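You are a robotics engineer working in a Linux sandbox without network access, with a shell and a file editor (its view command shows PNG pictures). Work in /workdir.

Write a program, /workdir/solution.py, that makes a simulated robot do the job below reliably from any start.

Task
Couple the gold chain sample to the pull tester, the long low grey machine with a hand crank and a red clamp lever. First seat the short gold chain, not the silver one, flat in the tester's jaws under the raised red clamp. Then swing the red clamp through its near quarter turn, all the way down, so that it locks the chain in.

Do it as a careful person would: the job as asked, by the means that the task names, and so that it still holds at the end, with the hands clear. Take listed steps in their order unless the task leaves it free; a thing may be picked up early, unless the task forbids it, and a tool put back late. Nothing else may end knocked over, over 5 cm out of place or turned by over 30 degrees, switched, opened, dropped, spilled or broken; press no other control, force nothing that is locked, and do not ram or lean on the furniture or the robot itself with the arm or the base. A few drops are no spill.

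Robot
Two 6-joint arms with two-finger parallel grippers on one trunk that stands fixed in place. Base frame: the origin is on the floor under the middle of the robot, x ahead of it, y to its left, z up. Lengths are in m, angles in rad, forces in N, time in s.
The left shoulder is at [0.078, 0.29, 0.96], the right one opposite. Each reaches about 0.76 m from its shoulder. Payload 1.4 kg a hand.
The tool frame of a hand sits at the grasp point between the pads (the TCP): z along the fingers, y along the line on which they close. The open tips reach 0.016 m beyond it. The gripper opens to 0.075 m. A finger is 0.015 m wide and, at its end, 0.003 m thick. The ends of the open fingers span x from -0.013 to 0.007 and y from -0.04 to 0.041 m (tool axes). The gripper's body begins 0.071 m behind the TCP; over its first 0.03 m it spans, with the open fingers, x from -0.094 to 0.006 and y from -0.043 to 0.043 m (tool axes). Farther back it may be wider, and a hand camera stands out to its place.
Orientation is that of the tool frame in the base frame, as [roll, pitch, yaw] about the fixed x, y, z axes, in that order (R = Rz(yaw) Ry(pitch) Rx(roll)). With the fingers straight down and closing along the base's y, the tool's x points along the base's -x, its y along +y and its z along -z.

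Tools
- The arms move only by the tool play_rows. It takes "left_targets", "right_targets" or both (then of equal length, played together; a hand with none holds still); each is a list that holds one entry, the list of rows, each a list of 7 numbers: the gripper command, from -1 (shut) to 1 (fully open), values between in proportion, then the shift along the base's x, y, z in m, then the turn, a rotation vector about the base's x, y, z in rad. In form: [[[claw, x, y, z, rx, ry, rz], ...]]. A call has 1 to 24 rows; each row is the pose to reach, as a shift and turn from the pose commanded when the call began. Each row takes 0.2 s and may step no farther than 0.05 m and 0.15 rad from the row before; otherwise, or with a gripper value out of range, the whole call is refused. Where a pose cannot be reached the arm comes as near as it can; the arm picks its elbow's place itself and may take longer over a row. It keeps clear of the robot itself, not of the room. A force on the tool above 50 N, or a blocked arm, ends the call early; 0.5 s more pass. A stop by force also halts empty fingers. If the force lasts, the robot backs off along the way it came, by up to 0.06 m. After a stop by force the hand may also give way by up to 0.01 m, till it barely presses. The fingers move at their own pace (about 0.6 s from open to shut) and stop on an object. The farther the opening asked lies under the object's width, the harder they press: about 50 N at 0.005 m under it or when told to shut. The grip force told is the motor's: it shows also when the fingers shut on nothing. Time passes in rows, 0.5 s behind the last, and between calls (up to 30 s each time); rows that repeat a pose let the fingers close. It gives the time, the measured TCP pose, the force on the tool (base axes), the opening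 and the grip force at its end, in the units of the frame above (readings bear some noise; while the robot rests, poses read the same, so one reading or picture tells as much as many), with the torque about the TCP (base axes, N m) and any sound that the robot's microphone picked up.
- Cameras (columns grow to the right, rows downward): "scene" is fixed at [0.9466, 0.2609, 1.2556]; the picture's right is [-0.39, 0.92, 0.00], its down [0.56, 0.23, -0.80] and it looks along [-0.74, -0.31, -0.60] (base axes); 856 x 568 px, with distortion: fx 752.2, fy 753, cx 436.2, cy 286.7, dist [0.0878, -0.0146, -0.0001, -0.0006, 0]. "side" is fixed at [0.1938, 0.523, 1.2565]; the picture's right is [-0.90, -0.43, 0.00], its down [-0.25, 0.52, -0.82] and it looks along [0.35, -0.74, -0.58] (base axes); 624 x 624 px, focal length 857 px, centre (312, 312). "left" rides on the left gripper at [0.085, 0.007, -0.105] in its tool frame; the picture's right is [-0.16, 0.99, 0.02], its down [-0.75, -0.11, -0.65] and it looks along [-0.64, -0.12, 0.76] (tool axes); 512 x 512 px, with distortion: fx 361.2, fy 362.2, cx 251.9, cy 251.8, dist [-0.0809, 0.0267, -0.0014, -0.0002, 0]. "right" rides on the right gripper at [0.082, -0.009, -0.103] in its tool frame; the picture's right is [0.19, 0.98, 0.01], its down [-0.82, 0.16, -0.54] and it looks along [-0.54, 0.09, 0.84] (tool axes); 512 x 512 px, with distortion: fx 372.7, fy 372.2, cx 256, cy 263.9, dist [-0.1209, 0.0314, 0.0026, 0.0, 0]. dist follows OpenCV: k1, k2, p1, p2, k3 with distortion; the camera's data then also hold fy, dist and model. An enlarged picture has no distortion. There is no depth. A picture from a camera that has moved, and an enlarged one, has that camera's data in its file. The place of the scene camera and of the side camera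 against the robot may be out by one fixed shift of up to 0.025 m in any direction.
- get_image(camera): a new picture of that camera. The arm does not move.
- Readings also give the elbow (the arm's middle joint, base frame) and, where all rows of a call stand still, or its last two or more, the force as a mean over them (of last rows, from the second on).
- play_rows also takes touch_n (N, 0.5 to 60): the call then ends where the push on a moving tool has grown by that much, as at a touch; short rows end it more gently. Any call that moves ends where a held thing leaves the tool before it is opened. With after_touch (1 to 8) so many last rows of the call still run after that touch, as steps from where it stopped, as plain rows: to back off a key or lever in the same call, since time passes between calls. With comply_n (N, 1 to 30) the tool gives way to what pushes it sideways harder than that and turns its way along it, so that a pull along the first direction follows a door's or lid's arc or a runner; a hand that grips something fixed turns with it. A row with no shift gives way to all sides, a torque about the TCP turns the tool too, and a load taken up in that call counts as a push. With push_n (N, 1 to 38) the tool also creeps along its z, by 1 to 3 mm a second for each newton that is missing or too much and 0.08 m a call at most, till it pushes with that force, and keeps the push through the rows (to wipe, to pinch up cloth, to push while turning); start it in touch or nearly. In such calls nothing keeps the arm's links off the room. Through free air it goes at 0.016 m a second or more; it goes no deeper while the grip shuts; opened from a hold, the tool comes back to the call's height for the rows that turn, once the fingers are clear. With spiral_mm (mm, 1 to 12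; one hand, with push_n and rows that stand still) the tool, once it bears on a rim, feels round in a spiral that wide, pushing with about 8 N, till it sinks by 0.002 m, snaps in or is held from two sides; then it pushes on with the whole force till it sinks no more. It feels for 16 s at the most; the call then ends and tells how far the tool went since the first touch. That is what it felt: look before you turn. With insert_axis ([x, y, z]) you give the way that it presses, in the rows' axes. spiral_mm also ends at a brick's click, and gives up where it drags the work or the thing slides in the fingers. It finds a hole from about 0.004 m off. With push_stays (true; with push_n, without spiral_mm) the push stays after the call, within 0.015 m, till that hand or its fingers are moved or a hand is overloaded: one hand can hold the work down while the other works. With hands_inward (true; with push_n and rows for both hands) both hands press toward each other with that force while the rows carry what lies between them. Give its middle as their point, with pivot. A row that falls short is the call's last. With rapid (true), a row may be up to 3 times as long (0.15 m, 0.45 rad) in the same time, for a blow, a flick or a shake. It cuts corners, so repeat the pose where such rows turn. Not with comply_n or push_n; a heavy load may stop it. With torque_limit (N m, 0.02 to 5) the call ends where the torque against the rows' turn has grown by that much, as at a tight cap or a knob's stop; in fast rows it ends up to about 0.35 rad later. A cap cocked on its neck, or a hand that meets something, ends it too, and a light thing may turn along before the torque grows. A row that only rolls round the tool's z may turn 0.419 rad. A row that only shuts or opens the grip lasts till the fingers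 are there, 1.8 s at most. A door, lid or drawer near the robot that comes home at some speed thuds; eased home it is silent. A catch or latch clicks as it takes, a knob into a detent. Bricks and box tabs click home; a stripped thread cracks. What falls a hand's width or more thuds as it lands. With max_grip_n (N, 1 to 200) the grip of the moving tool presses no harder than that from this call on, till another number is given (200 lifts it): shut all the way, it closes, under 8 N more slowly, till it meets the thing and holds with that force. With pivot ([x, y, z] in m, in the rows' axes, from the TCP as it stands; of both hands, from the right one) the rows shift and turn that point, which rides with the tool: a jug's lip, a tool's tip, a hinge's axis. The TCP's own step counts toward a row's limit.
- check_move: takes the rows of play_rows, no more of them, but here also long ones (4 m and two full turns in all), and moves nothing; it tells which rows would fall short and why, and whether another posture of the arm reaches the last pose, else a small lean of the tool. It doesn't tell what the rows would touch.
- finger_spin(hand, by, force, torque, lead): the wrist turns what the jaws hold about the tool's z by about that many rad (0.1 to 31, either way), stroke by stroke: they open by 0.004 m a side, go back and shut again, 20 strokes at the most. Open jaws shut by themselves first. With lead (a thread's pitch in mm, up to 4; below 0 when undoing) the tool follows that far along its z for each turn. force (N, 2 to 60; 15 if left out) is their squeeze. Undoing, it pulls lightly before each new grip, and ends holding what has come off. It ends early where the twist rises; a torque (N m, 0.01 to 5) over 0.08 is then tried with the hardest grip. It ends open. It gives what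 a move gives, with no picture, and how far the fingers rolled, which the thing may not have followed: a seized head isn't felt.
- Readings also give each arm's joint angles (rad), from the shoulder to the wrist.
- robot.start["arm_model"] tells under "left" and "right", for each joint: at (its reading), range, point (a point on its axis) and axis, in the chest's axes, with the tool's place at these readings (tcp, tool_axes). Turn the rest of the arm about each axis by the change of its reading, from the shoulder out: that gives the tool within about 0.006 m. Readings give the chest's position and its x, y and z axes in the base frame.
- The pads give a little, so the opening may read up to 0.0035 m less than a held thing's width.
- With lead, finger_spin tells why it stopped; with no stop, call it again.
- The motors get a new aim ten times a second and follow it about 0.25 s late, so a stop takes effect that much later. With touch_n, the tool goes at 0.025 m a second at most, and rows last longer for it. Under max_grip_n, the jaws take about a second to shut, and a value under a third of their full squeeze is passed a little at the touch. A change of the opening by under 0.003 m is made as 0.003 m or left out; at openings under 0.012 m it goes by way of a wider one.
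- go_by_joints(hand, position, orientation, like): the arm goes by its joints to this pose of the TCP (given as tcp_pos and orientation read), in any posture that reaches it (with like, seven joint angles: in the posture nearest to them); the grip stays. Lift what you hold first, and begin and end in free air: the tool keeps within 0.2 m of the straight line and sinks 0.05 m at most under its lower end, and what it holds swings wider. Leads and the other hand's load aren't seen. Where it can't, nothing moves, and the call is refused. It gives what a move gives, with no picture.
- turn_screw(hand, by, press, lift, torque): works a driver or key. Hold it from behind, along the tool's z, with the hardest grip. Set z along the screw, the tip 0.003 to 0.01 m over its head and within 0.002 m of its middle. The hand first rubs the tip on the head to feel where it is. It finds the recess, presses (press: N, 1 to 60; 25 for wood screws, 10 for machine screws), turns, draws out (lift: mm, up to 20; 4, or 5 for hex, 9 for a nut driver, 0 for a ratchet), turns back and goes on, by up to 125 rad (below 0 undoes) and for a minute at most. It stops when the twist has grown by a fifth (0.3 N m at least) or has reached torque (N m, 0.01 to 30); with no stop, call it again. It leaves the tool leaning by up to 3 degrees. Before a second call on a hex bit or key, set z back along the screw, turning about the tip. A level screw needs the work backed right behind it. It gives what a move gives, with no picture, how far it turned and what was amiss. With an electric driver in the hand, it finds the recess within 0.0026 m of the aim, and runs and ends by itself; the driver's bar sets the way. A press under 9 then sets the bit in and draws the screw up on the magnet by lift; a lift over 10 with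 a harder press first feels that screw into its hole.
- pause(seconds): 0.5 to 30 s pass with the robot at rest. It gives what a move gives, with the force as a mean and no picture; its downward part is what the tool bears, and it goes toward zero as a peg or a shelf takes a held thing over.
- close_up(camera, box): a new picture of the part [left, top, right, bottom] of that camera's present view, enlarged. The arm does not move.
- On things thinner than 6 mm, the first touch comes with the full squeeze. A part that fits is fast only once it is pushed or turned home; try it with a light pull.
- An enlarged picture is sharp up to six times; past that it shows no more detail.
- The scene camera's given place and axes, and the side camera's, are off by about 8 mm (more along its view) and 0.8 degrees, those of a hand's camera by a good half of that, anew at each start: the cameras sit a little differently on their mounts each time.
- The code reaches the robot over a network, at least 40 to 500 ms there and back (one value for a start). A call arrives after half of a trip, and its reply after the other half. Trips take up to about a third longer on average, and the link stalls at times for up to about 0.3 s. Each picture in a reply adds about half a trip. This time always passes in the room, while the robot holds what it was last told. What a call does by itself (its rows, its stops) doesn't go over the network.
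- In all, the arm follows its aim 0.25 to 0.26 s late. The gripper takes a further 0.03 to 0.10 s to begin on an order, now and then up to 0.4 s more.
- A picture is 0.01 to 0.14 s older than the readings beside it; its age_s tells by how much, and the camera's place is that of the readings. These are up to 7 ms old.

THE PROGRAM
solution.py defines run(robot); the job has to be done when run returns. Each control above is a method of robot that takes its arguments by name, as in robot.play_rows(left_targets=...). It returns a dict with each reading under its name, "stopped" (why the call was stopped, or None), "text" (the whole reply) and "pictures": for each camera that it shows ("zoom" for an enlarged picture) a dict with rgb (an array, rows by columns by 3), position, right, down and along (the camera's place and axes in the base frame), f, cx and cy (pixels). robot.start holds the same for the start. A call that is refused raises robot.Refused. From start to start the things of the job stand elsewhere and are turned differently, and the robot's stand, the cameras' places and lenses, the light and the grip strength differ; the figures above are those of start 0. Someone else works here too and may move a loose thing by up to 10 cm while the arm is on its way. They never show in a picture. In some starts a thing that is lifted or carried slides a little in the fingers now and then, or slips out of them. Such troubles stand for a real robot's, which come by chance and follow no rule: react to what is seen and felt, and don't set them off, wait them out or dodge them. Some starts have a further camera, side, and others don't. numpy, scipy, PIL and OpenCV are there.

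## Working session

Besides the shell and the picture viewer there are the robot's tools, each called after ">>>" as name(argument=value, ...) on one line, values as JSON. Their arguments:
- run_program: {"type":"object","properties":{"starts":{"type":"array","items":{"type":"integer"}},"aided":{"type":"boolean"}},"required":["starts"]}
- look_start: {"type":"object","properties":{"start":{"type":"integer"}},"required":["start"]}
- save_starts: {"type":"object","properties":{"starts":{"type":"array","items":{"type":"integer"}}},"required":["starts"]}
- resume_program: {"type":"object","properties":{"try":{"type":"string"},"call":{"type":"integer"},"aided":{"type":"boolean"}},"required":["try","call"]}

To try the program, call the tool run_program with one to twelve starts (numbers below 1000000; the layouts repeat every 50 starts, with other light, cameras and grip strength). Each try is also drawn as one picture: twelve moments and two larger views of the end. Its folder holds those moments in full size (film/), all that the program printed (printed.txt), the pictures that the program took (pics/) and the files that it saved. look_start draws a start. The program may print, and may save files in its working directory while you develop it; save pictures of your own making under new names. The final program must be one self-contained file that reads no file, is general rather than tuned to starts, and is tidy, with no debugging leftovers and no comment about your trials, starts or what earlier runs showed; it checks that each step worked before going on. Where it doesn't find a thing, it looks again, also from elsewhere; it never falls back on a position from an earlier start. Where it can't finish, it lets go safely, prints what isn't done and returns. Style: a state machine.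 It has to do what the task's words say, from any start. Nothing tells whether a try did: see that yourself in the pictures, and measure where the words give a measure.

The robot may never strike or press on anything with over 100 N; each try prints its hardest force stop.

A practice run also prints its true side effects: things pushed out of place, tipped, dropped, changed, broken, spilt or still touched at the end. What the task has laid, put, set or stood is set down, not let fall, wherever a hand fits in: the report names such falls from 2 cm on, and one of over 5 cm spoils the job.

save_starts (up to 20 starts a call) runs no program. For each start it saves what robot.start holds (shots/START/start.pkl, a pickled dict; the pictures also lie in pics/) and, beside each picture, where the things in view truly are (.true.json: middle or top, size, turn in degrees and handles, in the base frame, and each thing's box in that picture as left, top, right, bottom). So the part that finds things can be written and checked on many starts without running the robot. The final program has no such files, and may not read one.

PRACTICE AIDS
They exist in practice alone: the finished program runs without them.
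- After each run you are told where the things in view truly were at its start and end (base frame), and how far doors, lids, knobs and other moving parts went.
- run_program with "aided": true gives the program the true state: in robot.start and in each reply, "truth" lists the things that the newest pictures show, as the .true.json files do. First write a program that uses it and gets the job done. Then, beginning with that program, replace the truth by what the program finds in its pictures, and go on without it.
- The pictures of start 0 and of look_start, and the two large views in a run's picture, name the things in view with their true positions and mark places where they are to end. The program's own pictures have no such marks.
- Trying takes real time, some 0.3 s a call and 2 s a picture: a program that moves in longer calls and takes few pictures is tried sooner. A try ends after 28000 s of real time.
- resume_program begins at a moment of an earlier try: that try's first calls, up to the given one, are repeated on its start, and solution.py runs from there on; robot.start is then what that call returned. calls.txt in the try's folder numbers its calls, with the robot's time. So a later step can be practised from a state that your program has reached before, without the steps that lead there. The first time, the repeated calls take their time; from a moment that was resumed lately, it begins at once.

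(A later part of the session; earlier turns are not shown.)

```bash
cd /workdir && cat src/c_arm.py src/d_scene.py
```

```text
# ---------------------------------------------------------------------------- the arms

FULL_OPENING = 75 * MM
FINGERTIP = np.array([1.0, 0.0, 16.0]) * MM  # tool frame, midway between the tips
DOWNWARD = turned(Y, np.pi)
MOVING_JOINTS = [0, 1, 3, 4, 5, 6]
JOINT_STIFFNESS = np.array([80, 80, 80, 10, 10, 10])  # N m / rad, roughly
# A finger in the tool frame, in mm: z, its thickness there, and x of its slanted edge.
FINGER = np.array([(-58, 24.0, -88), (-50, 24.0, -70), (-30, 15.6, -45), (-20, 11.2, -35),
                   (-10, 7.5, -26), (0, 5.7, -17.5), (13, 3.3, -6), (16, 2.0, -3)]) * MM
FINGER_BACK = 6 * MM  # x of its straight edge


def tilted(angle):
    """The fingers pointing down and, by this angle, ahead."""
    return turned(Y, -angle) @ DOWNWARD


def finger_section(z):
    return np.interp(z, FINGER[:, 0], FINGER[:, 1]), np.interp(z, FINGER[:, 0], FINGER[:, 2])


def both_fingers(points, opening):
    """Points of one finger, measured from its pad, placed on each of the two."""
    points = np.asarray(points) + Y * opening / 2
    return np.array([points, points * [1, -1, 1]])


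def hand_spheres(opening):
    """Centres and radii of spheres that cover the hand, all but the ends of its fingers."""
    faces, slope = [], []
    for z, thick, slant in np.linspace(FINGER[-1], FINGER[0], 11)[2:]:
        faces += [(x, thick - 1 * MM, z) for x in np.linspace(slant, FINGER_BACK, 4)[1:]]
        slope += [(slant, y, z) for y in (3 * MM, thick - 4 * MM)]
    groups = [(both_fingers(faces, opening).reshape(-1, 3), 2),
              (both_fingers(slope, opening).reshape(-1, 3), 5),
              (grid(np.linspace(-86, -2, 6), (-38, 0, 38), (-76, -92)) * MM, 9),
              (grid([-42], [0], (-120, -150)) * MM, 36),
              (grid([-42], [0], (-190, -240)) * MM, 55),
              (grid((20, 45, 70), [0], [-120]) * MM, 12),
              (grid([93], [0], [-117]) * MM, 27)]
    return (np.concatenate([centres for centres, _ in groups]),
            np.concatenate([np.full(len(centres), radius * MM) for centres, radius in groups]))


class Arm:
    """One arm as its motors know it: kinematics, readings, rows and the camera on its hand."""

    def __init__(self, robot, hand):
        self.robot, self.hand = robot, hand
        self.side = 1 if hand == "left" else -1
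        model = robot.start["arm_model"][hand]
        chest = np.array(robot.start["chest position"])
        self.home_joints = np.array(model["at"])[MOVING_JOINTS]
        self.limits = np.array(model["range"])[MOVING_JOINTS].T
        self.points = np.array(model["point"])[MOVING_JOINTS] + chest
        self.axes = unit(np.array(model["axis"])[MOVING_JOINTS])
        self.home = pose(model["tcp"] + chest, turn_of(np.array(model["tool_axes"]).T))
        self.clicks = 0
        self.read(robot.start)
        self.command, self.command_known = self.pose.copy(), True
        self.asked_opening = self.opening
        self.finger_views = []
        self.camera_error = np.zeros(3)
        self.view = self.mount = None

    def read(self, reply):
        turn = Rotation.from_euler("xyz", reply[self.hand + "_orientation"]).as_rotvec()
        self.pose = pose(reply[self.hand + "_tcp_pos"], turn)
        self.joints = np.array(reply[self.hand + "_joint angles"])[MOVING_JOINTS]
        self.opening = reply[self.hand + "_opening"]
        self.force = np.array(reply[self.hand + "_force"])
        self.clicks += any(line.startswith("heard") and "click" in line
                           for line in reply.get("text", "").splitlines())

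    def forward(self, joints):
        """Tool pose at the given joint angles."""
        out = np.eye(4)
        for i, (point, axis) in enumerate(zip(self.points, self.axes)):
            out = out @ pose(point) @ turned(axis, joints[..., i] - self.home_joints[i]) @ pose(-point)
        return out @ self.home

    def solve(self, tool):
        """Joint angles (elbow up) of tool poses, and whether the arm is long enough for them."""
        base, shoulder, elbow, wrist, _, roll = self.points
        roll_axis = self.axes[5]
        knuckle = roll + roll_axis * ((self.points[4] - roll) @ roll_axis)
        upper, fore, link = length(np.diff([shoulder, elbow, wrist, knuckle], axis=0))

        def angles(frame):
            way = carry(frame @ inverse(self.home), knuckle) - base
            heading = np.arctan2(way[..., 1], way[..., 0])
            local = (turned(Z, -heading) @ frame @ DOWNWARD)[..., :3, :3]
            pitch = np.arctan2(local[..., 0, 2], local[..., 2, 2])
            sway = -np.arcsin(np.clip(local[..., 1, 2], -1, 1))
            spin = np.arctan2(local[..., 1, 0], local[..., 1, 1])
            out = length(way[..., :2]) - length((shoulder - base)[:2]) + link * np.sin(pitch)
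            up = way[..., 2] - (shoulder - base)[2] + link * np.cos(pitch)
            cosine = (out ** 2 + up ** 2 - upper ** 2 - fore ** 2) / (2 * upper * fore)
            bend = np.arccos(np.clip(cosine, -1, 1))
            lean = np.arctan2(out, up) - np.arctan2(fore * np.sin(bend), upper + fore * np.cos(bend))
            return np.stack([heading, lean, bend, pitch - lean - bend, sway, spin], -1)

        ahead = np.cross(self.axes[3], wrist - knuckle)
        signs = np.sign([self.axes[0, 2], 1, 1, 1, self.axes[4] @ ahead, -roll_axis @ self.home[:3, 2]])
        wanted = angles(tool)
        return self.home_joints + signs * (wanted - angles(self.home)), wanted[..., 2]

    def strain(self, joints, push):
        """How far the soft joints must be commanded past a posture for the tool to push so."""
        levers = (self.forward(joints + 1e-4 * np.eye(6)) - self.forward(joints))[:, :3, 3] / 1e-4
        return levers @ push / JOINT_STIFFNESS

    def allows(self, joints, bend, spare):
        """Whether postures keep so many rad from the joints' ends and from a straight elbow."""
        within = (joints > self.limits[0] + spare) & (joints < self.limits[1] - spare)
        return within.all(-1) & (bend > 0.15 + 3 * spare)

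    def play(self, poses, **options):
        """Command these tool poses, one a row. False if the arm was stopped or fell short."""
        claw = float(np.clip(2 * self.asked_opening / FULL_OPENING - 1, -1, 1))
        for first in range(0, len(poses), 20):
            batch = np.array(poses[first:first + 20])
            rows = [[claw] + row for row in difference(batch, self.command).tolist()]
            reply = self.robot.play_rows(**{self.hand + "_targets": [rows]}, **options)
            self.read(reply)
            if reply["stopped"] or "out of reach" in reply["text"]:
                self.command, self.command_known = self.pose.copy(), False
                return False
            self.command = batch[-1]
        return True

    def renew_command(self):
        """Rows count from the commanded pose, which a stop leaves in doubt: in free air, set it anew."""
        if self.command_known:
            return
        self.command = self.pose.copy()
        with contextlib.suppress(self.robot.Refused):
            self.read(self.robot.go_by_joints(
                hand=self.hand, position=self.command[:3, 3].tolist(), like=np.insert(self.joints, 2, 0).tolist(),
                orientation=Rotation.from_matrix(self.command[:3, :3]).as_euler("xyz").tolist()))
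            self.command_known = True

    def sweep(self, postures, stride):
        """Go through these postures, in rows of even length."""
        joints = np.vstack([self.solve(self.command)[0], postures])
        poses = self.forward(joints)
        steps = difference(poses[1:], poses[:-1])
        way = np.r_[0, np.maximum(length(steps[:, :3]) / stride, length(steps[:, 3:]) / 0.1).cumsum()]
        marks = np.linspace(0, way[-1], int(way[-1]) + 2)[1:]
        rows = np.stack([np.interp(marks, way, joint) for joint in joints.T], 1)
        return self.play(self.forward(rows))

    def swing(self, goal, stride=0.04):
        """Go to a pose in the base frame, all joints turning evenly."""
        return self.sweep(np.linspace(*self.solve(np.array([self.command, goal]))[0], 20), stride)

    def set_fingers(self, opening, **options):
        if opening != self.asked_opening:
            self.asked_opening = opening
            self.play([self.command] * 3, **options)

    def adopt(self, picture):
        """A view of this hand's camera, with the camera placed by the fingers that it sees."""
        view = View(picture)
        view.arm = self
        told = inverse(self.pose) @ view.told
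        if self.opening > 0.03 and len(self.finger_views) < 6:
            self.finger_views.append((view, told, self.opening))
            self.locate_camera()
        self.view, self.mount = view, pose(self.camera_error) @ told
        finger = [(x, y, z) for z, thick, slant in FINGER for y in (0, thick) for x in (FINGER_BACK, slant)]
        body = grid((-90, 8), (-55, 55), (-58, -95)) * MM
        for points in [*both_fingers(finger, self.opening), body]:
            corners = view.project(points, self.mount).round().astype(np.int32)
            cv2.fillConvexPoly(view.clear, cv2.convexHull(corners), 0)
        view.clear = cv2.erode(view.clear, np.ones((7, 7), np.uint8))
        return view

    def locate_camera(self):
        """Find the shift of the camera that lays the fingers' outline on their edges."""
        heights = np.linspace(-28, 13, 12) * MM
        thick, slant = finger_section(heights)
        outer = np.c_[np.full(12, FINGER_BACK), thick, heights]
        inner = np.c_[slant, np.zeros(12), heights][7:]
        end = grid([5.5], (0.6, 1.1, 1.6), [16]) * MM
        outward = np.array([Y] * len(outer) + [-Y] * len(inner) + [Z] * len(end))
        edge = np.concatenate([outer, inner, end])
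        shift = np.zeros(3)
        for stride, count in ((1.5 * MM, 11), (0.5 * MM, 4), (0.15 * MM, 4)):
            shifts = shift + grid(*[np.arange(-count, count + 1) * stride] * 3)
            score = 0
            for view, told, opening in self.finger_views:
                image = cv2.GaussianBlur(log_colour(view.rgb.max(2)), (0, 0), max(0.7, stride / MM))
                out, inside = (
                    sample(image, view.project(
                        both_fingers(edge + sign * max(stride, 0.5 * MM) * outward, opening)
                        .reshape(-1, 3) - shifts[:, None], told))
                    for sign in (1, -1))
                score = score + np.tanh(1.5 * (out - inside)).sum(1)
            shift = shifts[score.argmax()]
        self.camera_error = shift


# ---------------------------------------------------------------------------- registration

class Scene:
    """Kalman filter over the tester's place and size and the errors of the arms' readings."""

    # State: the tester's position, heading and two scales; for each arm six joint offsets and
    # an offset of the hand; and the slack that only the newest picture's camera has.
    ARM = {"left": slice(6, 18), "right": slice(18, 30)}
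    SLACK = slice(30, 36)
    TESTER_SPREAD = [0.3, 0.3, 0.3, 10 * DEG, 0.07, 0.08]
    ARM_SPREAD = [0.7 * DEG] * 3 + [2 * DEG, 2 * DEG, 3 * DEG] + [2.5 * MM] * 3 + [0.7 * DEG] * 3
    HAND_SLACK = [1.5 * MM] * 3 + [0.35 * DEG] * 3
    FIXED_SLACK = [20 * MM] * 3 + [1 * DEG] * 3

    def __init__(self):
        self.state = np.zeros(36)
        self.state[4:6] = 1
        self.cover = np.diag(np.square(self.TESTER_SPREAD + 2 * self.ARM_SPREAD + self.HAND_SLACK))
        self.cover[4, 5] = self.cover[5, 4] = 0.7 * self.TESTER_SPREAD[4] * self.TESTER_SPREAD[5]
        self.slack = {hand: np.zeros(6) for hand in self.ARM}
        self.clamp = CLAMP_RAISED
        self.found = False

    @property
    def tester(self):
        return Tester(*self.state[4:6], self.clamp)

    def frame(self, state=None):
        """The tester's frame in the base frame."""
        state = self.state if state is None else state
        return pose(state[..., :3]) @ turned(Z, state[..., 3])

    def hand(self, arm, state=None):
        """Where the tool truly is, in the tester's frame."""
        slack = self.slack[arm.hand] if state is None else state[..., self.SLACK]
        state = self.state if state is None else state
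        errors = state[..., self.ARM[arm.hand]]
        bent = arm.forward(arm.joints + errors[..., :6]) @ inverse(arm.forward(arm.joints))
        offset = errors[..., 6:] + slack
        return inverse(self.frame(state)) @ bent @ arm.pose @ pose(offset[..., :3], offset[..., 3:])

    def joints(self, arm, tool, spare=0.06):
        """Joint readings that truly put the tool at these poses, and whether they can be had."""
        errors = self.state[self.ARM[arm.hand]]
        offset = errors[6:] + self.slack[arm.hand]
        joints, bend = arm.solve(self.frame() @ tool @ inverse(pose(offset[:3], offset[3:])))
        return joints - errors[:6], arm.allows(joints - errors[:6], bend, spare)

    def camera(self, view, state):
        if view.arm:
            return self.hand(view.arm, state) @ view.arm.mount
        slack = state[..., self.SLACK]
        return inverse(self.frame(state)) @ view.told @ pose(slack[..., :3], slack[..., 3:])

    def drawn(self, view, outline, states):
        """Pixels of an outline's samples at each of some states."""
        points = states[:, 4, None, None] * outline["per_wide"] + states[:, 5, None, None] * outline["per_tall"]
        return view.project(points, self.camera(view, states))

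    def fit(self, view, prior, guess, reach):
        """Pull the model onto a view's edges: share and number of edges met, state, covariance."""
        state = guess.copy()
        information = known = inverse(self.cover)
        for radius in [r for r in (45, 30, 20, 14, 9, 6, 4, 3, 3) if r <= reach] + [0]:
            view.pose = self.camera(view, state)
            outline = Tester(*state[4:6], self.clamp).outline(view)
            if outline is None or np.abs(state[4:6] - 1).max() > 0.3:
                return 0.0, 0, prior, self.cover
            if not radius:
                met = edges_met(view, outline)
                return met.mean(), met.sum(), state, inverse(information)
            offset, weight = find_edges(view, outline, radius)
            for softness in (2, 3, 5):
                trials = state + np.vstack([np.zeros(36), 1e-5 * np.eye(36)])
                moved = self.drawn(view, outline, trials) - outline["pixels"]
                misses = (moved * outline["normals"]).sum(2) - offset
                slopes = (misses[1:] - misses[0]) / 1e-5
                spread = max(1.0, radius / softness)
                trust = weight / (1 + (misses[0] / spread) ** 2) ** 2 / (2.5 * spread) ** 2
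                information = known + (slopes * trust) @ slopes.T
                state -= np.linalg.solve(information,
                                         slopes @ (trust * misses[0]) + known @ (state - prior))

    def accept(self, view, fits, least_share, least_count):
        """Take over the best of some fits, if it is good enough, and place the view by it."""
        share, count, state, cover = max(fits, key=lambda fit: fit[0] * fit[1])
        view.locked = share >= least_share and count >= least_count
        if view.locked:
            self.state, self.cover = state, cover
        if view.arm:
            self.slack[view.arm.hand] = self.state[self.SLACK].copy()
        view.pose = self.camera(view, self.state)
        return view.locked

    def place(self, view):
        """Register a new picture, whose camera has a slack of its own."""
        self.state[self.SLACK] = self.cover[self.SLACK] = self.cover[:, self.SLACK] = 0
        self.cover[self.SLACK, self.SLACK] = np.diag(np.square(self.HAND_SLACK if view.arm else self.FIXED_SLACK))
        self.found |= self.register(view) if self.found else self.discover(view)

    def guesses(self, view):
        """The present state, and then those of many likely ones that suit a view's colours best."""
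        yield self.state
        view.pose = self.camera(view, self.state)
        outline = self.tester.outline(view)
        if outline is not None:
            states = np.random.default_rng(0).multivariate_normal(self.state, 2 * self.cover, 3000)
            pixels, across = self.drawn(view, outline, states), 6 * outline["normals"]
            image = cv2.GaussianBlur(log_colour(view.rgb), (0, 0), 3)
            contrast = sample(image, pixels + across) - sample(image, pixels - across)
            agreement = np.tanh((contrast * outline["contrast"]).sum(2)) * view.shows(pixels)
            yield from states[np.argsort(-agreement.sum(1))[:4]]

    def register(self, view):
        """Place a view against the tester, whose place is roughly known."""
        fits = []
        for guess in self.guesses(view):
            for reach in (14, 30, 6):
                fits.append(self.fit(view, self.state, guess, reach))
                if fits[-1][0] > 0.8:
                    return self.accept(view, fits, 0.6, 50)
        return self.accept(view, fits, 0.6, 50)

    def discover(self, view):
        """Look for the tester in a view with no idea of its place, beginning at its blue gauge."""
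        fits = []
        for pixel, size in gauge_sightings(view):
            sight = np.r_[(pixel - view.centre) / view.focal, 1] * view.focal[0] / size
            for heading, gauge_size in grid(np.array([0, -9, 9, -20, 20]) * DEG, (0.096, 0.085, 0.108)):
                guess = self.state.copy()
                display = carry(turned(Z, heading), np.reshape(FIXED_PARTS["display"][:6], (3, 2)).mean(1) * MM)
                guess[:4] = [*(carry(view.told, sight * gauge_size) - display), heading]
                fits.append(self.fit(view, guess, guess, max(14, 0.4 * size)))
                if fits[-1][0] > 0.75 and fits[-1][1] > 150:
                    return self.accept(view, fits[-1:], 0.75, 150)
        return bool(fits) and self.accept(view, fits, 0.65, 120)

    def read_clamp(self, view):
        """Find the clamp's angle in a registered view. False if it does not show."""
        def agreement(angle):
            outline = Tester(*self.state[4:6], angle).outline(view)
            if outline is None:
                return 0
            met = edges_met(view, outline)[outline["part"] >= len(FIXED_PARTS)]
            return met.sum() / (len(met) + 10)

        angle = max(np.arange(0, 91, 1.5) * DEG, key=agreement)
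        if not view.locked or agreement(angle) < 0.45:
            return False
        self.clamp = angle
        return True
```

```bash
cd /workdir && cat src/e_chain.py src/f_pilot.py src/g_plan.py
```

```text
# ---------------------------------------------------------------------------- finding the chain

def facing(chain, other):
    """A chain's pose, turned end for end if that brings it nearer to another one."""
    return chain if chain[:3, 0] @ other[:3, 0] > 0 else chain @ turned(Z, np.pi)


def lies_at(chain, other):
    moved = difference(facing(chain, other), other)
    return length(moved[:3]) < 15 * MM and length(moved[3:]) < 10 * DEG


def disc(size):
    return cv2.getStructuringElement(cv2.MORPH_ELLIPSE, (size, size))


def offset_grid(half_width, half_height):
    """Offsets from the middle of a patch of pixels, as column + 1j * row."""
    return np.add.outer(1j * np.arange(-half_height, half_height + 1), np.arange(-half_width, half_width + 1))


def chain_zones(offsets):
    """Soft masks of a chain's body and of a rim round it, at offsets (mm along + 1j * across)."""
    half_length, half_width = CHAIN_SIZE[:2] / MM / 2
    past_end = np.maximum(np.abs(offsets.real) - half_length + half_width, 0)
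    beyond = np.hypot(past_end, offsets.imag) - half_width
    body = np.clip(0.5 - beyond / 2, 0, 1)
    return body, (1 - body) * np.clip(7 - beyond, 0, 1)


class TopView:
    """A view redrawn as from straight above a plane, at one pixel to a mm of the chain."""

    def __init__(self, view, tester, plane, reach):
        self.plane, self.pixel = plane, MM * tester.scale[0]
        self.middle = (np.broadcast_to(reach, 2) / self.pixel / 4).round().astype(int) * 4
        columns, rows = np.meshgrid(*[np.arange(-half, half) for half in self.middle])
        self.points = carry(plane, np.dstack([columns, rows, 0 * rows]) * self.pixel)
        pixels = view.project(self.points)
        coarse, eye = self.points[2::4, 2::4], view.pose[:3, 3]
        free = tester.cast(eye, coarse.reshape(-1, 3)).min(0).reshape(coarse.shape[:2]) > 1
        detail = view.focal[0] * MM * ((eye - coarse) @ plane[:3, 2]) / length(eye - coarse) ** 2
        self.seen = view.shows(pixels) * np.kron(free & (detail > 0.3), np.ones((4, 4), np.float32))
        self.colour = cv2.GaussianBlur(sample(log_colour(view.rgb), pixels), (0, 0), 0.7)
        self.warmth = self.colour[..., 0] - self.colour[..., 2]

        # Texture is the contrast of details no wider than a link; plain faces and edges have none.
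        layers, hidden = np.dstack([self.colour[..., 0], self.warmth]), 9 * (1 - self.seen[..., None])
        closed = cv2.erode(cv2.dilate(layers - hidden, disc(11)), disc(11))
        opened = cv2.dilate(cv2.erode(layers + hidden, disc(11)), disc(11))
        self.texture = ((closed - opened) * np.float32([1, 0.7])).max(2) * self.seen
        self.rings = self.ring_likeness()

    def ring_likeness(self):
        """How well the edges round each pixel run along a link's ring about it, from -1 to 1."""
        down, right = np.gradient(self.colour, axis=(0, 1))
        tensor = np.dstack([part.mean(2) for part in (right ** 2, down ** 2, 2 * right * down)])
        upright, level, slanted = np.moveaxis(cv2.GaussianBlur(tensor, (0, 0), 0.8), 2, 0)
        weight = self.seen / (upright + level + 1e-4)
        offsets = offset_grid(9, 9)
        ring = np.exp(-0.5 * ((np.abs(offsets) - LINK_RADIUS / MM) / 1.5) ** 2)
        ring = ring / ring.sum() * np.exp(2j * np.angle(offsets))
        return (cv2.filter2D((upright - level) * weight, -1, ring.real)
                + cv2.filter2D(slanted * weight, -1, ring.imag))

    def bars(self, count=8):
        """Middles (column + 1j * row) and headings of warm, textured bars of a chain's size."""
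        warm = (self.warmth > 0.3) & (self.colour[..., 0] > self.colour[..., 1] - 0.15)
        busy = self.texture ** 2 / (self.texture ** 2 + 0.15 ** 2) * cv2.dilate(warm * self.seen, disc(9))
        small = cv2.resize(np.dstack([busy, self.seen]), None, fx=0.5, fy=0.5, interpolation=cv2.INTER_AREA)
        offsets, headings = 2 * offset_grid(24, 24), np.arange(0, 180, 10) * DEG
        scores = []
        for heading in headings:
            body, rim = (cv2.filter2D(small, -1, zone / zone.sum(), borderType=cv2.BORDER_CONSTANT)
                         for zone in chain_zones(offsets * np.exp(-1j * heading)))
            scores.append(body[..., 0] - 1.2 * rim[..., 0] / np.maximum(rim[..., 1], 0.2))
        best = np.max(scores, 0)
        for _ in range(count):
            _, score, _, (column, row) = cv2.minMaxLoc(best)
            if score < 0.1:
                return
            heading = headings[np.argmax([layer[row, column] for layer in scores])]
            yield 2 * column + 2j * row, heading
            cv2.ellipse(best, (column, row), (35, 12), heading / DEG, 0, 360, 0, -1)

    def gold_chains(self, known=None):
        """The gold bars that show links; one that lies where a chain is known to lie needs none."""
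        found = [Sighting(self, middle, heading) for middle, heading in self.bars()]
        return [bar for bar in found if bar.shown >= (0.75 if known is None else 0.6) and bar.is_gold
                and (bar.is_chain or known is not None and lies_at(bar.pose, known))]

    def bare_spots(self, radius):
        """Points of the plane, 2 cm apart, with nothing but plain bench within a radius."""
        plain = (self.seen > 0) & (self.texture < 0.15)
        hue = self.colour[..., 0] - self.colour[..., 1]
        warm = plain & (self.warmth > 0.3) & (hue > -0.15)
        bare = cv2.morphologyEx(np.uint8(warm), cv2.MORPH_CLOSE, disc(7))
        room = cv2.distanceTransform(np.pad(bare, 1), cv2.DIST_L2, 3)[1:-1, 1:-1] * self.pixel
        return self.points[::20, ::20][room[::20, ::20] > radius]


class Sighting:
    """A bar of a top view, fitted closely and tested for links and colour."""

    OFFSETS = offset_grid(48, 13)
    BODY, RIM = chain_zones(OFFSETS)
    CORE = (np.abs(OFFSETS.imag) <= 4) & (np.abs(OFFSETS.real) <= 38)
    LINKS = np.arange(-3, 4) * LINK_PITCH / MM

    def __init__(self, top, middle, heading):
        body = self.OFFSETS[1::2, ::2][self.BODY[1::2, ::2] > 0.5]
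        for stride in (2.0, 0.7, 0.3):
            level = max(0.02, np.percentile(self.probe(top.texture, middle, heading, self.OFFSETS[self.CORE]), 60))
            votes = np.clip(top.texture / level - 0.35, -0.25, 0.25) * top.seen
            along, across, turn = grid(range(-8, 9), range(-2, 3), range(-3, 4)).T * stride
            middles, headings = middle + (along + 1j * across) * np.exp(1j * heading), heading + 1.5 * DEG * turn
            merits = (self.probe(votes, middles, headings, body).mean(1)
                      + self.probe(top.rings, middles, headings, self.LINKS).mean(1))
            middle, heading, self.merit = middles[merits.argmax()], headings[merits.argmax()], merits.max()
        spot = (np.array([middle.real, middle.imag]) - top.middle) * top.pixel
        self.pose = top.plane @ pose([*spot, 0], heading * Z)

        texture, seen, red, warmth = (self.probe(image, middle, heading, self.OFFSETS)[0]
                                      for image in (top.texture, top.seen, top.colour[..., 0], top.warmth))
        core, rim = self.CORE & (seen > 0.9), (self.RIM > 0.9) & (seen > 0.9)
        self.shown = core.sum() / self.CORE.sum() * rim.any()
        if not self.shown:
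            return
        rings, count = (self.probe(image, middle, heading, self.LINKS).sum() for image in (top.rings, top.seen))
        rings /= max(count, 3)
        clutter = np.minimum(texture[rim] / level, 1).mean()
        rhythm = max(self.link_contrast(layer, core) for layer in (red, warmth)) / level
        filled = (texture[core] > 0.3 * level).mean()
        linked = rings > 0.36 or (rings > 0.18 and rhythm > max(0.2, clutter + 0.03))
        self.is_chain = level > 0.08 and filled > 0.8 and linked
        ground = np.median(warmth[rim])
        links = max(np.percentile(warmth[core], (25, 75)), key=lambda tint: abs(tint - ground))
        self.is_gold = links > max(0.3, 0.38 * ground)

    @staticmethod
    def probe(image, middles, headings, offsets):
        """Values of a top view at offsets (along + 1j * across) from each of some bars."""
        spots = np.reshape(middles, (-1, 1)) + np.outer(np.exp(1j * headings), offsets)
        values = sample(np.float32(image), np.dstack([spots.real, spots.imag]), cv2.BORDER_CONSTANT)
        return values.reshape((-1,) + offsets.shape)

    @staticmethod
    def link_contrast(layer, core):
        """How much more a strip differs from itself half a link on than a whole link on."""
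        pitch = round(LINK_PITCH / MM)
        pairs = core[:, pitch:] & core[:, :-pitch]
        half, whole = ((np.roll(layer, -lag, 1) - layer)[:, :-pitch][pairs] ** 2 for lag in (pitch // 2, pitch))
        return np.sqrt(max((half - whole).sum(), 0) / max(pairs.sum(), 1))


# ---------------------------------------------------------------------------- moving about

class Setback(Exception):
    """A step did not work."""


class Pilot(Arm):
    """An arm steered by true tool poses in the tester's frame."""

    STAND = (0.12, 1.05)  # base x and z up to which the robot's own stand and shoulders reach
    REST_HEIGHT = 1.13

    def __init__(self, robot, hand, scene):
        super().__init__(robot, hand)
        self.scene = scene
        self.load = None    # pose of a held chain in the tool's frame
        self.fixes = 0      # how often its camera has seen the tester, which calibrates the arm
        self.caution = 0.0  # room kept round the hand, per distance from the fingertips
        self.rest = pose((0.3, 0.4 * self.side, self.REST_HEIGHT), 0.4 * self.side * Z) @ tilted(40 * DEG)

    @property
    def tool(self):
        return self.scene.hand(self)

    def reaches(self, tools, spare=0.06):
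        return self.scene.joints(self, tools, spare)[1]

    def bearing(self, point):
        """Heading from the arm's base to a point."""
        way = point - carry(inverse(self.scene.frame()), self.points[0])
        return np.arctan2(way[..., 1], way[..., 0])

    def clearance(self, tools, opening, load=None):
        """Least distance of the hand at each pose from the tester, the bench and the robot's stand."""
        centres, radii = hand_spheres(opening)
        radii = radii + self.caution * length(centres - FINGERTIP)
        if load is not None:
            links = carry(load, np.outer(np.linspace(-0.5, 0.5, 5), CHAIN_SIZE * X))
            centres, radii = np.r_[centres, links], np.r_[radii, np.zeros(5)]
        points = carry(tools, centres)
        ahead = (carry(self.scene.frame(), points)[..., ::2] - self.STAND).max(-1)
        return (np.minimum(self.scene.tester.distance(points), ahead) - radii).min(-1)

    def look(self):
        view = self.adopt(self.robot.get_image(camera=self.hand)["pictures"][self.hand])
        self.scene.place(view)
        self.fixes += view.locked
        return view

    def follow(self, path, stride):
        self.renew_command()
        return self.sweep(self.scene.joints(self, path[1:])[0], stride)

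    def route(self, goal):
        """The lowest and straightest path to a goal that keeps clear of things, or None."""
        ends = np.array([self.tool, goal])
        share = np.linspace(0, 1, 41)[:, None]
        first, last = self.solve(self.scene.frame() @ ends)[0]
        swung = inverse(self.scene.frame()) @ self.forward(first + share * (last - first))
        bow = swung[:, :3, 3] - (ends[0, :3, 3] * (1 - share) + ends[1, :3, 3] * share)
        ramp = np.minimum(1, 4 * np.minimum(share, 1 - share))
        at_ends = np.minimum(self.clearance(ends, self.opening, self.load), 20 * MM) - 2 * MM
        needed = np.interp(share[:, 0], (0, 0.3, 0.7, 1), (at_ends[0], 18 * MM, 18 * MM, at_ends[1]))
        for lift, back, straight in grid((0, 0.03, 0.06, 0.1, 0.15), (0, 0.04, 0.08), (1, 0)):
            path = pose(ramp * (lift * Z - back * X) - straight * bow) @ swung
            if (self.reaches(path[3:], 0.0).all()
                    and (self.clearance(path, self.opening, self.load) >= needed).all()):
                return path
        return None

    def travel(self, goal):
        path = self.route(goal)
        if path is None:
            raise Setback(f"the {self.hand} hand has no free way")
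        if not self.follow(path, 0.04 if self.load is None else 0.025):
            raise Setback(f"the {self.hand} arm was stopped on its way")

    def glide(self, goal, push=(0, 0, 0)):
        """Go a short way, slowly, and there push with a force on whatever holds the tool."""
        joints = self.scene.joints(self, goal)[0]
        joints += self.strain(joints, self.scene.frame()[:3, :3] @ push)
        if not self.swing(self.forward(np.clip(joints, *self.limits)), 8 * MM):
            raise Setback(f"the {self.hand} hand was stopped")

    def nudge(self, step):
        """Shift and turn the commanded pose by a small step in the tester's axes."""
        step = (np.reshape(step, (2, 3)) @ self.scene.frame()[:3, :3].T).ravel()
        return self.swing(advanced(self.command, step), 4 * MM)

    def correction(self, goal):
        """A cautious step that makes up for what the soft joints fall short of a goal."""
        bounds = np.repeat([6 * MM, 2 * DEG], 3)
        return np.clip(0.85 * difference(goal, self.tool), -bounds, bounds)

    def settle(self, goal):
        for _ in range(3):
            if length(self.correction(goal)[:3]) > 3 * MM:
                self.nudge(self.correction(goal))

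    def touch_down(self, goal):
        """Lower the tool, steering it over a goal, till it sinks no more. Its height over the goal."""
        for _ in range(14):
            step, before = self.correction(goal), self.tool[2, 3] - goal[2, 3]
            step[2] = -np.clip(0.6 * before, 4 * MM, 15 * MM)
            if not self.nudge(step):
                break
            height = self.tool[2, 3] - goal[2, 3]
            strain = self.pose[2, 3] - self.command[2, 3]
            if before - height < 1.2 * MM and strain > np.clip(height + 6 * MM, 9 * MM, 18 * MM):
                return height
        raise Setback(f"the {self.hand} hand did not come to rest where it was lowered")

    def slide(self, goal):
        """Steer the tool to a goal along what it has touched down on, pressing less where it sticks."""
        for _ in range(20):
            step = self.correction(goal)
            strain = length(difference(self.command, self.pose)[:2])
            if length(step[:2]) < 1.2 * MM or strain > 45 * MM:
                break
            step[2] = 2 * MM * (strain > 15 * MM)
            if not self.nudge(step):
                raise Setback(f"the {self.hand} hand was stopped")
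        slack = difference(self.pose, self.command) * [1, 1, 0, 1, 1, 1]
        if length(slack[:2]) > 6 * MM:
            self.swing(advanced(self.command, 0.8 * slack), 8 * MM)

    def rise(self):
        """Lift the hand high over where it is; this needs no knowledge of the bench."""
        way = self.command[:3, 3] - self.points[0]
        heading, out = np.arctan2(way[1], way[0]), np.clip(length(way[:2]), 0.28, 0.5)
        above = pose(self.points[0] * (X + Y), heading * Z) @ pose((out, 0, self.REST_HEIGHT))
        return any(self.swing(above @ tilted(25 * DEG + 1.8 * (out - 0.2))) for _ in range(2))

    def park(self):
        if length(self.pose[:3, 3] - self.rest[:3, 3]) < 0.05:
            return
        path = self.route(inverse(self.scene.frame()) @ self.rest) if self.scene.found else None
        if path is None or not self.follow(path, 0.04):
            if not (self.rise() and self.swing(self.rest)):
                raise Setback(f"the {self.hand} arm cannot get out of the way")

    def viewpoints(self, target, distance):
        """Tool poses from which the camera sees a point well clear of the fingers, best first."""
        options = grid(np.arange(-10, 60, 10) * DEG, np.arange(-60, 61, 20) * DEG, (1, 0.85, 1.2, 1.5))
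        tilt, swing, farther = options.T
        sight = carry(self.mount, np.outer(farther * distance, unit(np.array([0, -0.3, 1]))))
        tools = pose(target) @ turned(Z, self.bearing(target) + swing) @ tilted(tilt) @ pose(-sight)
        good = self.reaches(tools) & (self.clearance(tools, FULL_OPENING) > 45 * MM)
        cost = np.abs(tilt) + 0.5 * np.abs(self.bearing(target) / 2 + swing) + 2 * np.abs(np.log(farther))
        return tools[good][cost[good].argsort()]


# ---------------------------------------------------------------------------- planning

PICK_OPENING = 32 * MM
RELEASE_OPENING = 21 * MM
CHAIN_GRIP = 45                # N
LIGHT_PUSH, HARD_PUSH = 3, 32  # N, on the clamp's handle
HOVER, HANDLE_GAP = 50 * MM, 35 * MM
HOLDS = grid(np.arange(-20, 46, 5) * DEG, np.array([0, -14, 14, -28, 28]) * MM)  # pitch, off middle
PICK_ROLLS = np.arange(-10, 11, 5) * DEG
SEAT_ROLLS = np.arange(-55, 56, 5) * DEG
SHOVE_GAP = 11.5 * MM    # from a chain's middle line to shut fingertips that touch its side
SWIVEL_RADIUS = 30 * MM  # tells how much a chain turns when it is pushed off its middle
HANDLE_IN_TOOL = np.array([12.5, 0.0, -6.0]) * MM  # under the fingers' straight edge

Plan = namedtuple("Plan", "cost arm hold source target shoved", defaults=[False])


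def hold_of(pitch, off_middle):
    """The tool in the frame of a chain that its fingertips hold by the long edges."""
    height = (FINGER_BACK - FINGERTIP[0]) * np.abs(np.sin(pitch)) - CHAIN_SIZE[2] / 2
    return pose(np.outer(off_middle, X) + np.outer(height, Z)) @ tilted(pitch) @ pose(-FINGERTIP)


def rolled(chains, roll):
    """Lying chains, tipped onto one long edge."""
    _, half_width, half_height = CHAIN_SIZE / 2
    lift = half_width * np.abs(np.sin(roll)) - half_height * (1 - np.cos(roll))
    return chains @ pose(np.multiply.outer(lift, Z)) @ turned(X, roll)


def seat_of(tester):
    return pose(Z * tester.chain / 2) @ turned(Z, np.pi / 2)


def stances(arm, chains, holds, rolls, opening):
    """For each lying chain and hold: the cost and the frame of the arm's best way to stand over it.

    The frame is the chain's, turned end for end or not, and rolled as far as the hand has to lean.
    """
    flip, roll = grid((0, np.pi), rolls).T
    frames = rolled(chains[:, None] @ turned(Z, flip), roll)
    tools, hovers = ((frames[:, None] @ pose(Z * height) @ holds[:, None]).reshape(-1, 4, 4)
                     for height in (0, HOVER))
    good = arm.reaches(tools) & arm.reaches(hovers, 0.04)
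    cost = np.full(len(tools), np.inf)
    if good.any():
        room = np.minimum(arm.clearance(tools[good], opening), arm.clearance(hovers[good], opening))
        cramped = np.interp(room / MM, (1, 5, 10), (0.4, 0.1, 0)) + 0.1 * ~arm.reaches(tools[good], 0.13)
        cost[good] = np.where(room > 1 * MM, cramped, np.inf)
    cost = cost.reshape(len(chains), len(holds), -1) + np.abs(roll)
    return cost.min(2), frames[np.arange(len(chains))[:, None], cost.argmin(2)]


def hemmed_in(tester, chains, off_middle):
    """For each lying chain and place along it: whether an open finger would land on the tester."""
    beside = grid((-10 * MM, 10 * MM), np.array([-1, 1]) * (PICK_OPENING / 2 + 6 * MM), [0])
    points = carry(chains[:, None] @ pose(np.outer(off_middle, X)), beside)
    return (tester.distance(points) < 0).any(-1)


def plan_move(arm, sources, targets, rolls, holds=HOLDS, extra_cost=0):
    """For each lying chain, the arm's best plan to bring it to one of some targets."""
    awkward = np.where(hemmed_in(arm.scene.tester, sources, holds[:, 1]), np.inf, np.abs(holds) @ [0.4, 15])
    holds = hold_of(*holds.T)
    pick_cost, picks = stances(arm, sources, holds, PICK_ROLLS if len(sources) == 1 else [0], PICK_OPENING)
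    put_cost, puts = stances(arm, targets, holds, rolls, RELEASE_OPENING)
    put_cost = put_cost + np.reshape(extra_cost, (-1, 1))
    costs = 3 * pick_cost + put_cost.min(0) + awkward
    return [Plan(cost[i], arm, holds[i], frames[i], puts[put_cost[:, i].argmin(), i])
            for cost, frames, i in zip(costs, picks, costs.argmin(1))]


def plan_seating(arms, chain):
    seat = seat_of(arms[0].scene.tester)[None]
    return min((plan_move(arm, chain[None], seat, SEAT_ROLLS)[0] for arm in arms), key=lambda plan: plan.cost)


def plan_relay(arms, chain, spots):
    """Bring a chain to the one of some bare spots from where it is best seated."""
    seat = seat_of(arms[0].scene.tester)[None]
    places = (pose(spots)[:, None] @ turned(Z, np.arange(0, 180, 20) * DEG)).reshape(-1, 4, 4)
    plain_holds = grid(np.arange(0, 26, 5) * DEG, [0])
    onward = np.min([[plan.cost for plan in plan_move(arm, places, seat, SEAT_ROLLS, plain_holds)]
                     for arm in arms], 0)
    best = np.argsort(onward + 0.5 * length(places[:, :3, 3] - chain[:3, 3]))[:150]
    rolls = np.array([-30, -15, 0, 15, 30]) * DEG
    return min((plan_move(arm, chain[None], places[best], rolls, HOLDS, onward[best])[0] for arm in arms),
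               key=lambda plan: plan.cost)


def plan_shove(arms, chain, goal):
    """Slide a chain toward a goal with the shut fingertips, set against its side or else on top."""
    tester = arms[0].scene.tester
    move = inverse(chain) @ facing(goal, chain)
    lever = SWIVEL_RADIUS ** 2 * turn_of(move)[2] / (move[1, 3] or 1e-6)
    part = X * np.clip(lever, -28 * MM, 28 * MM)
    way = (carry(move, part) - part) * (X + Y)
    beside = -np.sign(way[1]) * SHOVE_GAP * Y
    footing = tester.level(carry(chain, part + 1.6 * beside)) >= tester.level(chain[:3, 3])
    starts = chain @ pose([part + 1.4 * beside, part] + Z * tester.chain)
    strokes = np.array([way - 0.4 * beside, way]) @ chain[:3, :3].T
    penalties = [[0 if footing and abs(way[1]) > abs(way[0]) else np.inf], [0.7]]
    pitches = np.unique(HOLDS[:, 0])
    holds, plans = hold_of(pitches, 0 * pitches), []
    for arm in arms:
        costs, frames = stances(arm, starts, holds, SEAT_ROLLS, 0)
        costs += 0.6 * np.abs(pitches) + penalties
        start, i = best = np.unravel_index(costs.argmin(), costs.shape)
        plans.append(Plan(costs[best], arm, holds[i], frames[best], pose(strokes[start]) @ frames[best], True))
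    return min(plans, key=lambda plan: plan.cost)


def on_handle(tester, angle, tilts, gap=0.0):
    """The fingers laid over the clamp's handle; tilts are those with the clamp shut and raised."""
    tilt = np.interp(angle, (0, CLAMP_RAISED), tilts)
    return pose(tester.handle(angle) + gap * (Z - X / 3)) @ tilted(tilt) @ pose(-HANDLE_IN_TOOL)


def plan_clamping(arms):
    """The arm and the tilts with which the clamp is best swung down."""
    tester, angles = arms[0].scene.tester, np.linspace(0, CLAMP_RAISED, 9)
    options = []
    for arm, tilts in itertools.product(arms, grid(np.arange(25, 66, 5), np.arange(20, 91, 5)) * DEG):
        path = np.r_[on_handle(tester, angles, tilts), on_handle(tester, angles, tilts, HANDLE_GAP)]
        if arm.reaches(path, 0.03).all() and arm.clearance(path, 0).min() > -8 * MM:
            cost = (np.abs(tilts - 35 * DEG).mean() + 0.3 * np.ptp(tilts) + abs(arm.bearing(np.zeros(3)))
                    + sum(0.2 for spare in (0.07, 0.15) if not arm.reaches(path, spare).all()))
            options.append((cost, arm, tilts))
    if not options:
        raise Setback("the clamp is out of reach")
    return min(options, key=lambda option: option[0])[1:]
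```

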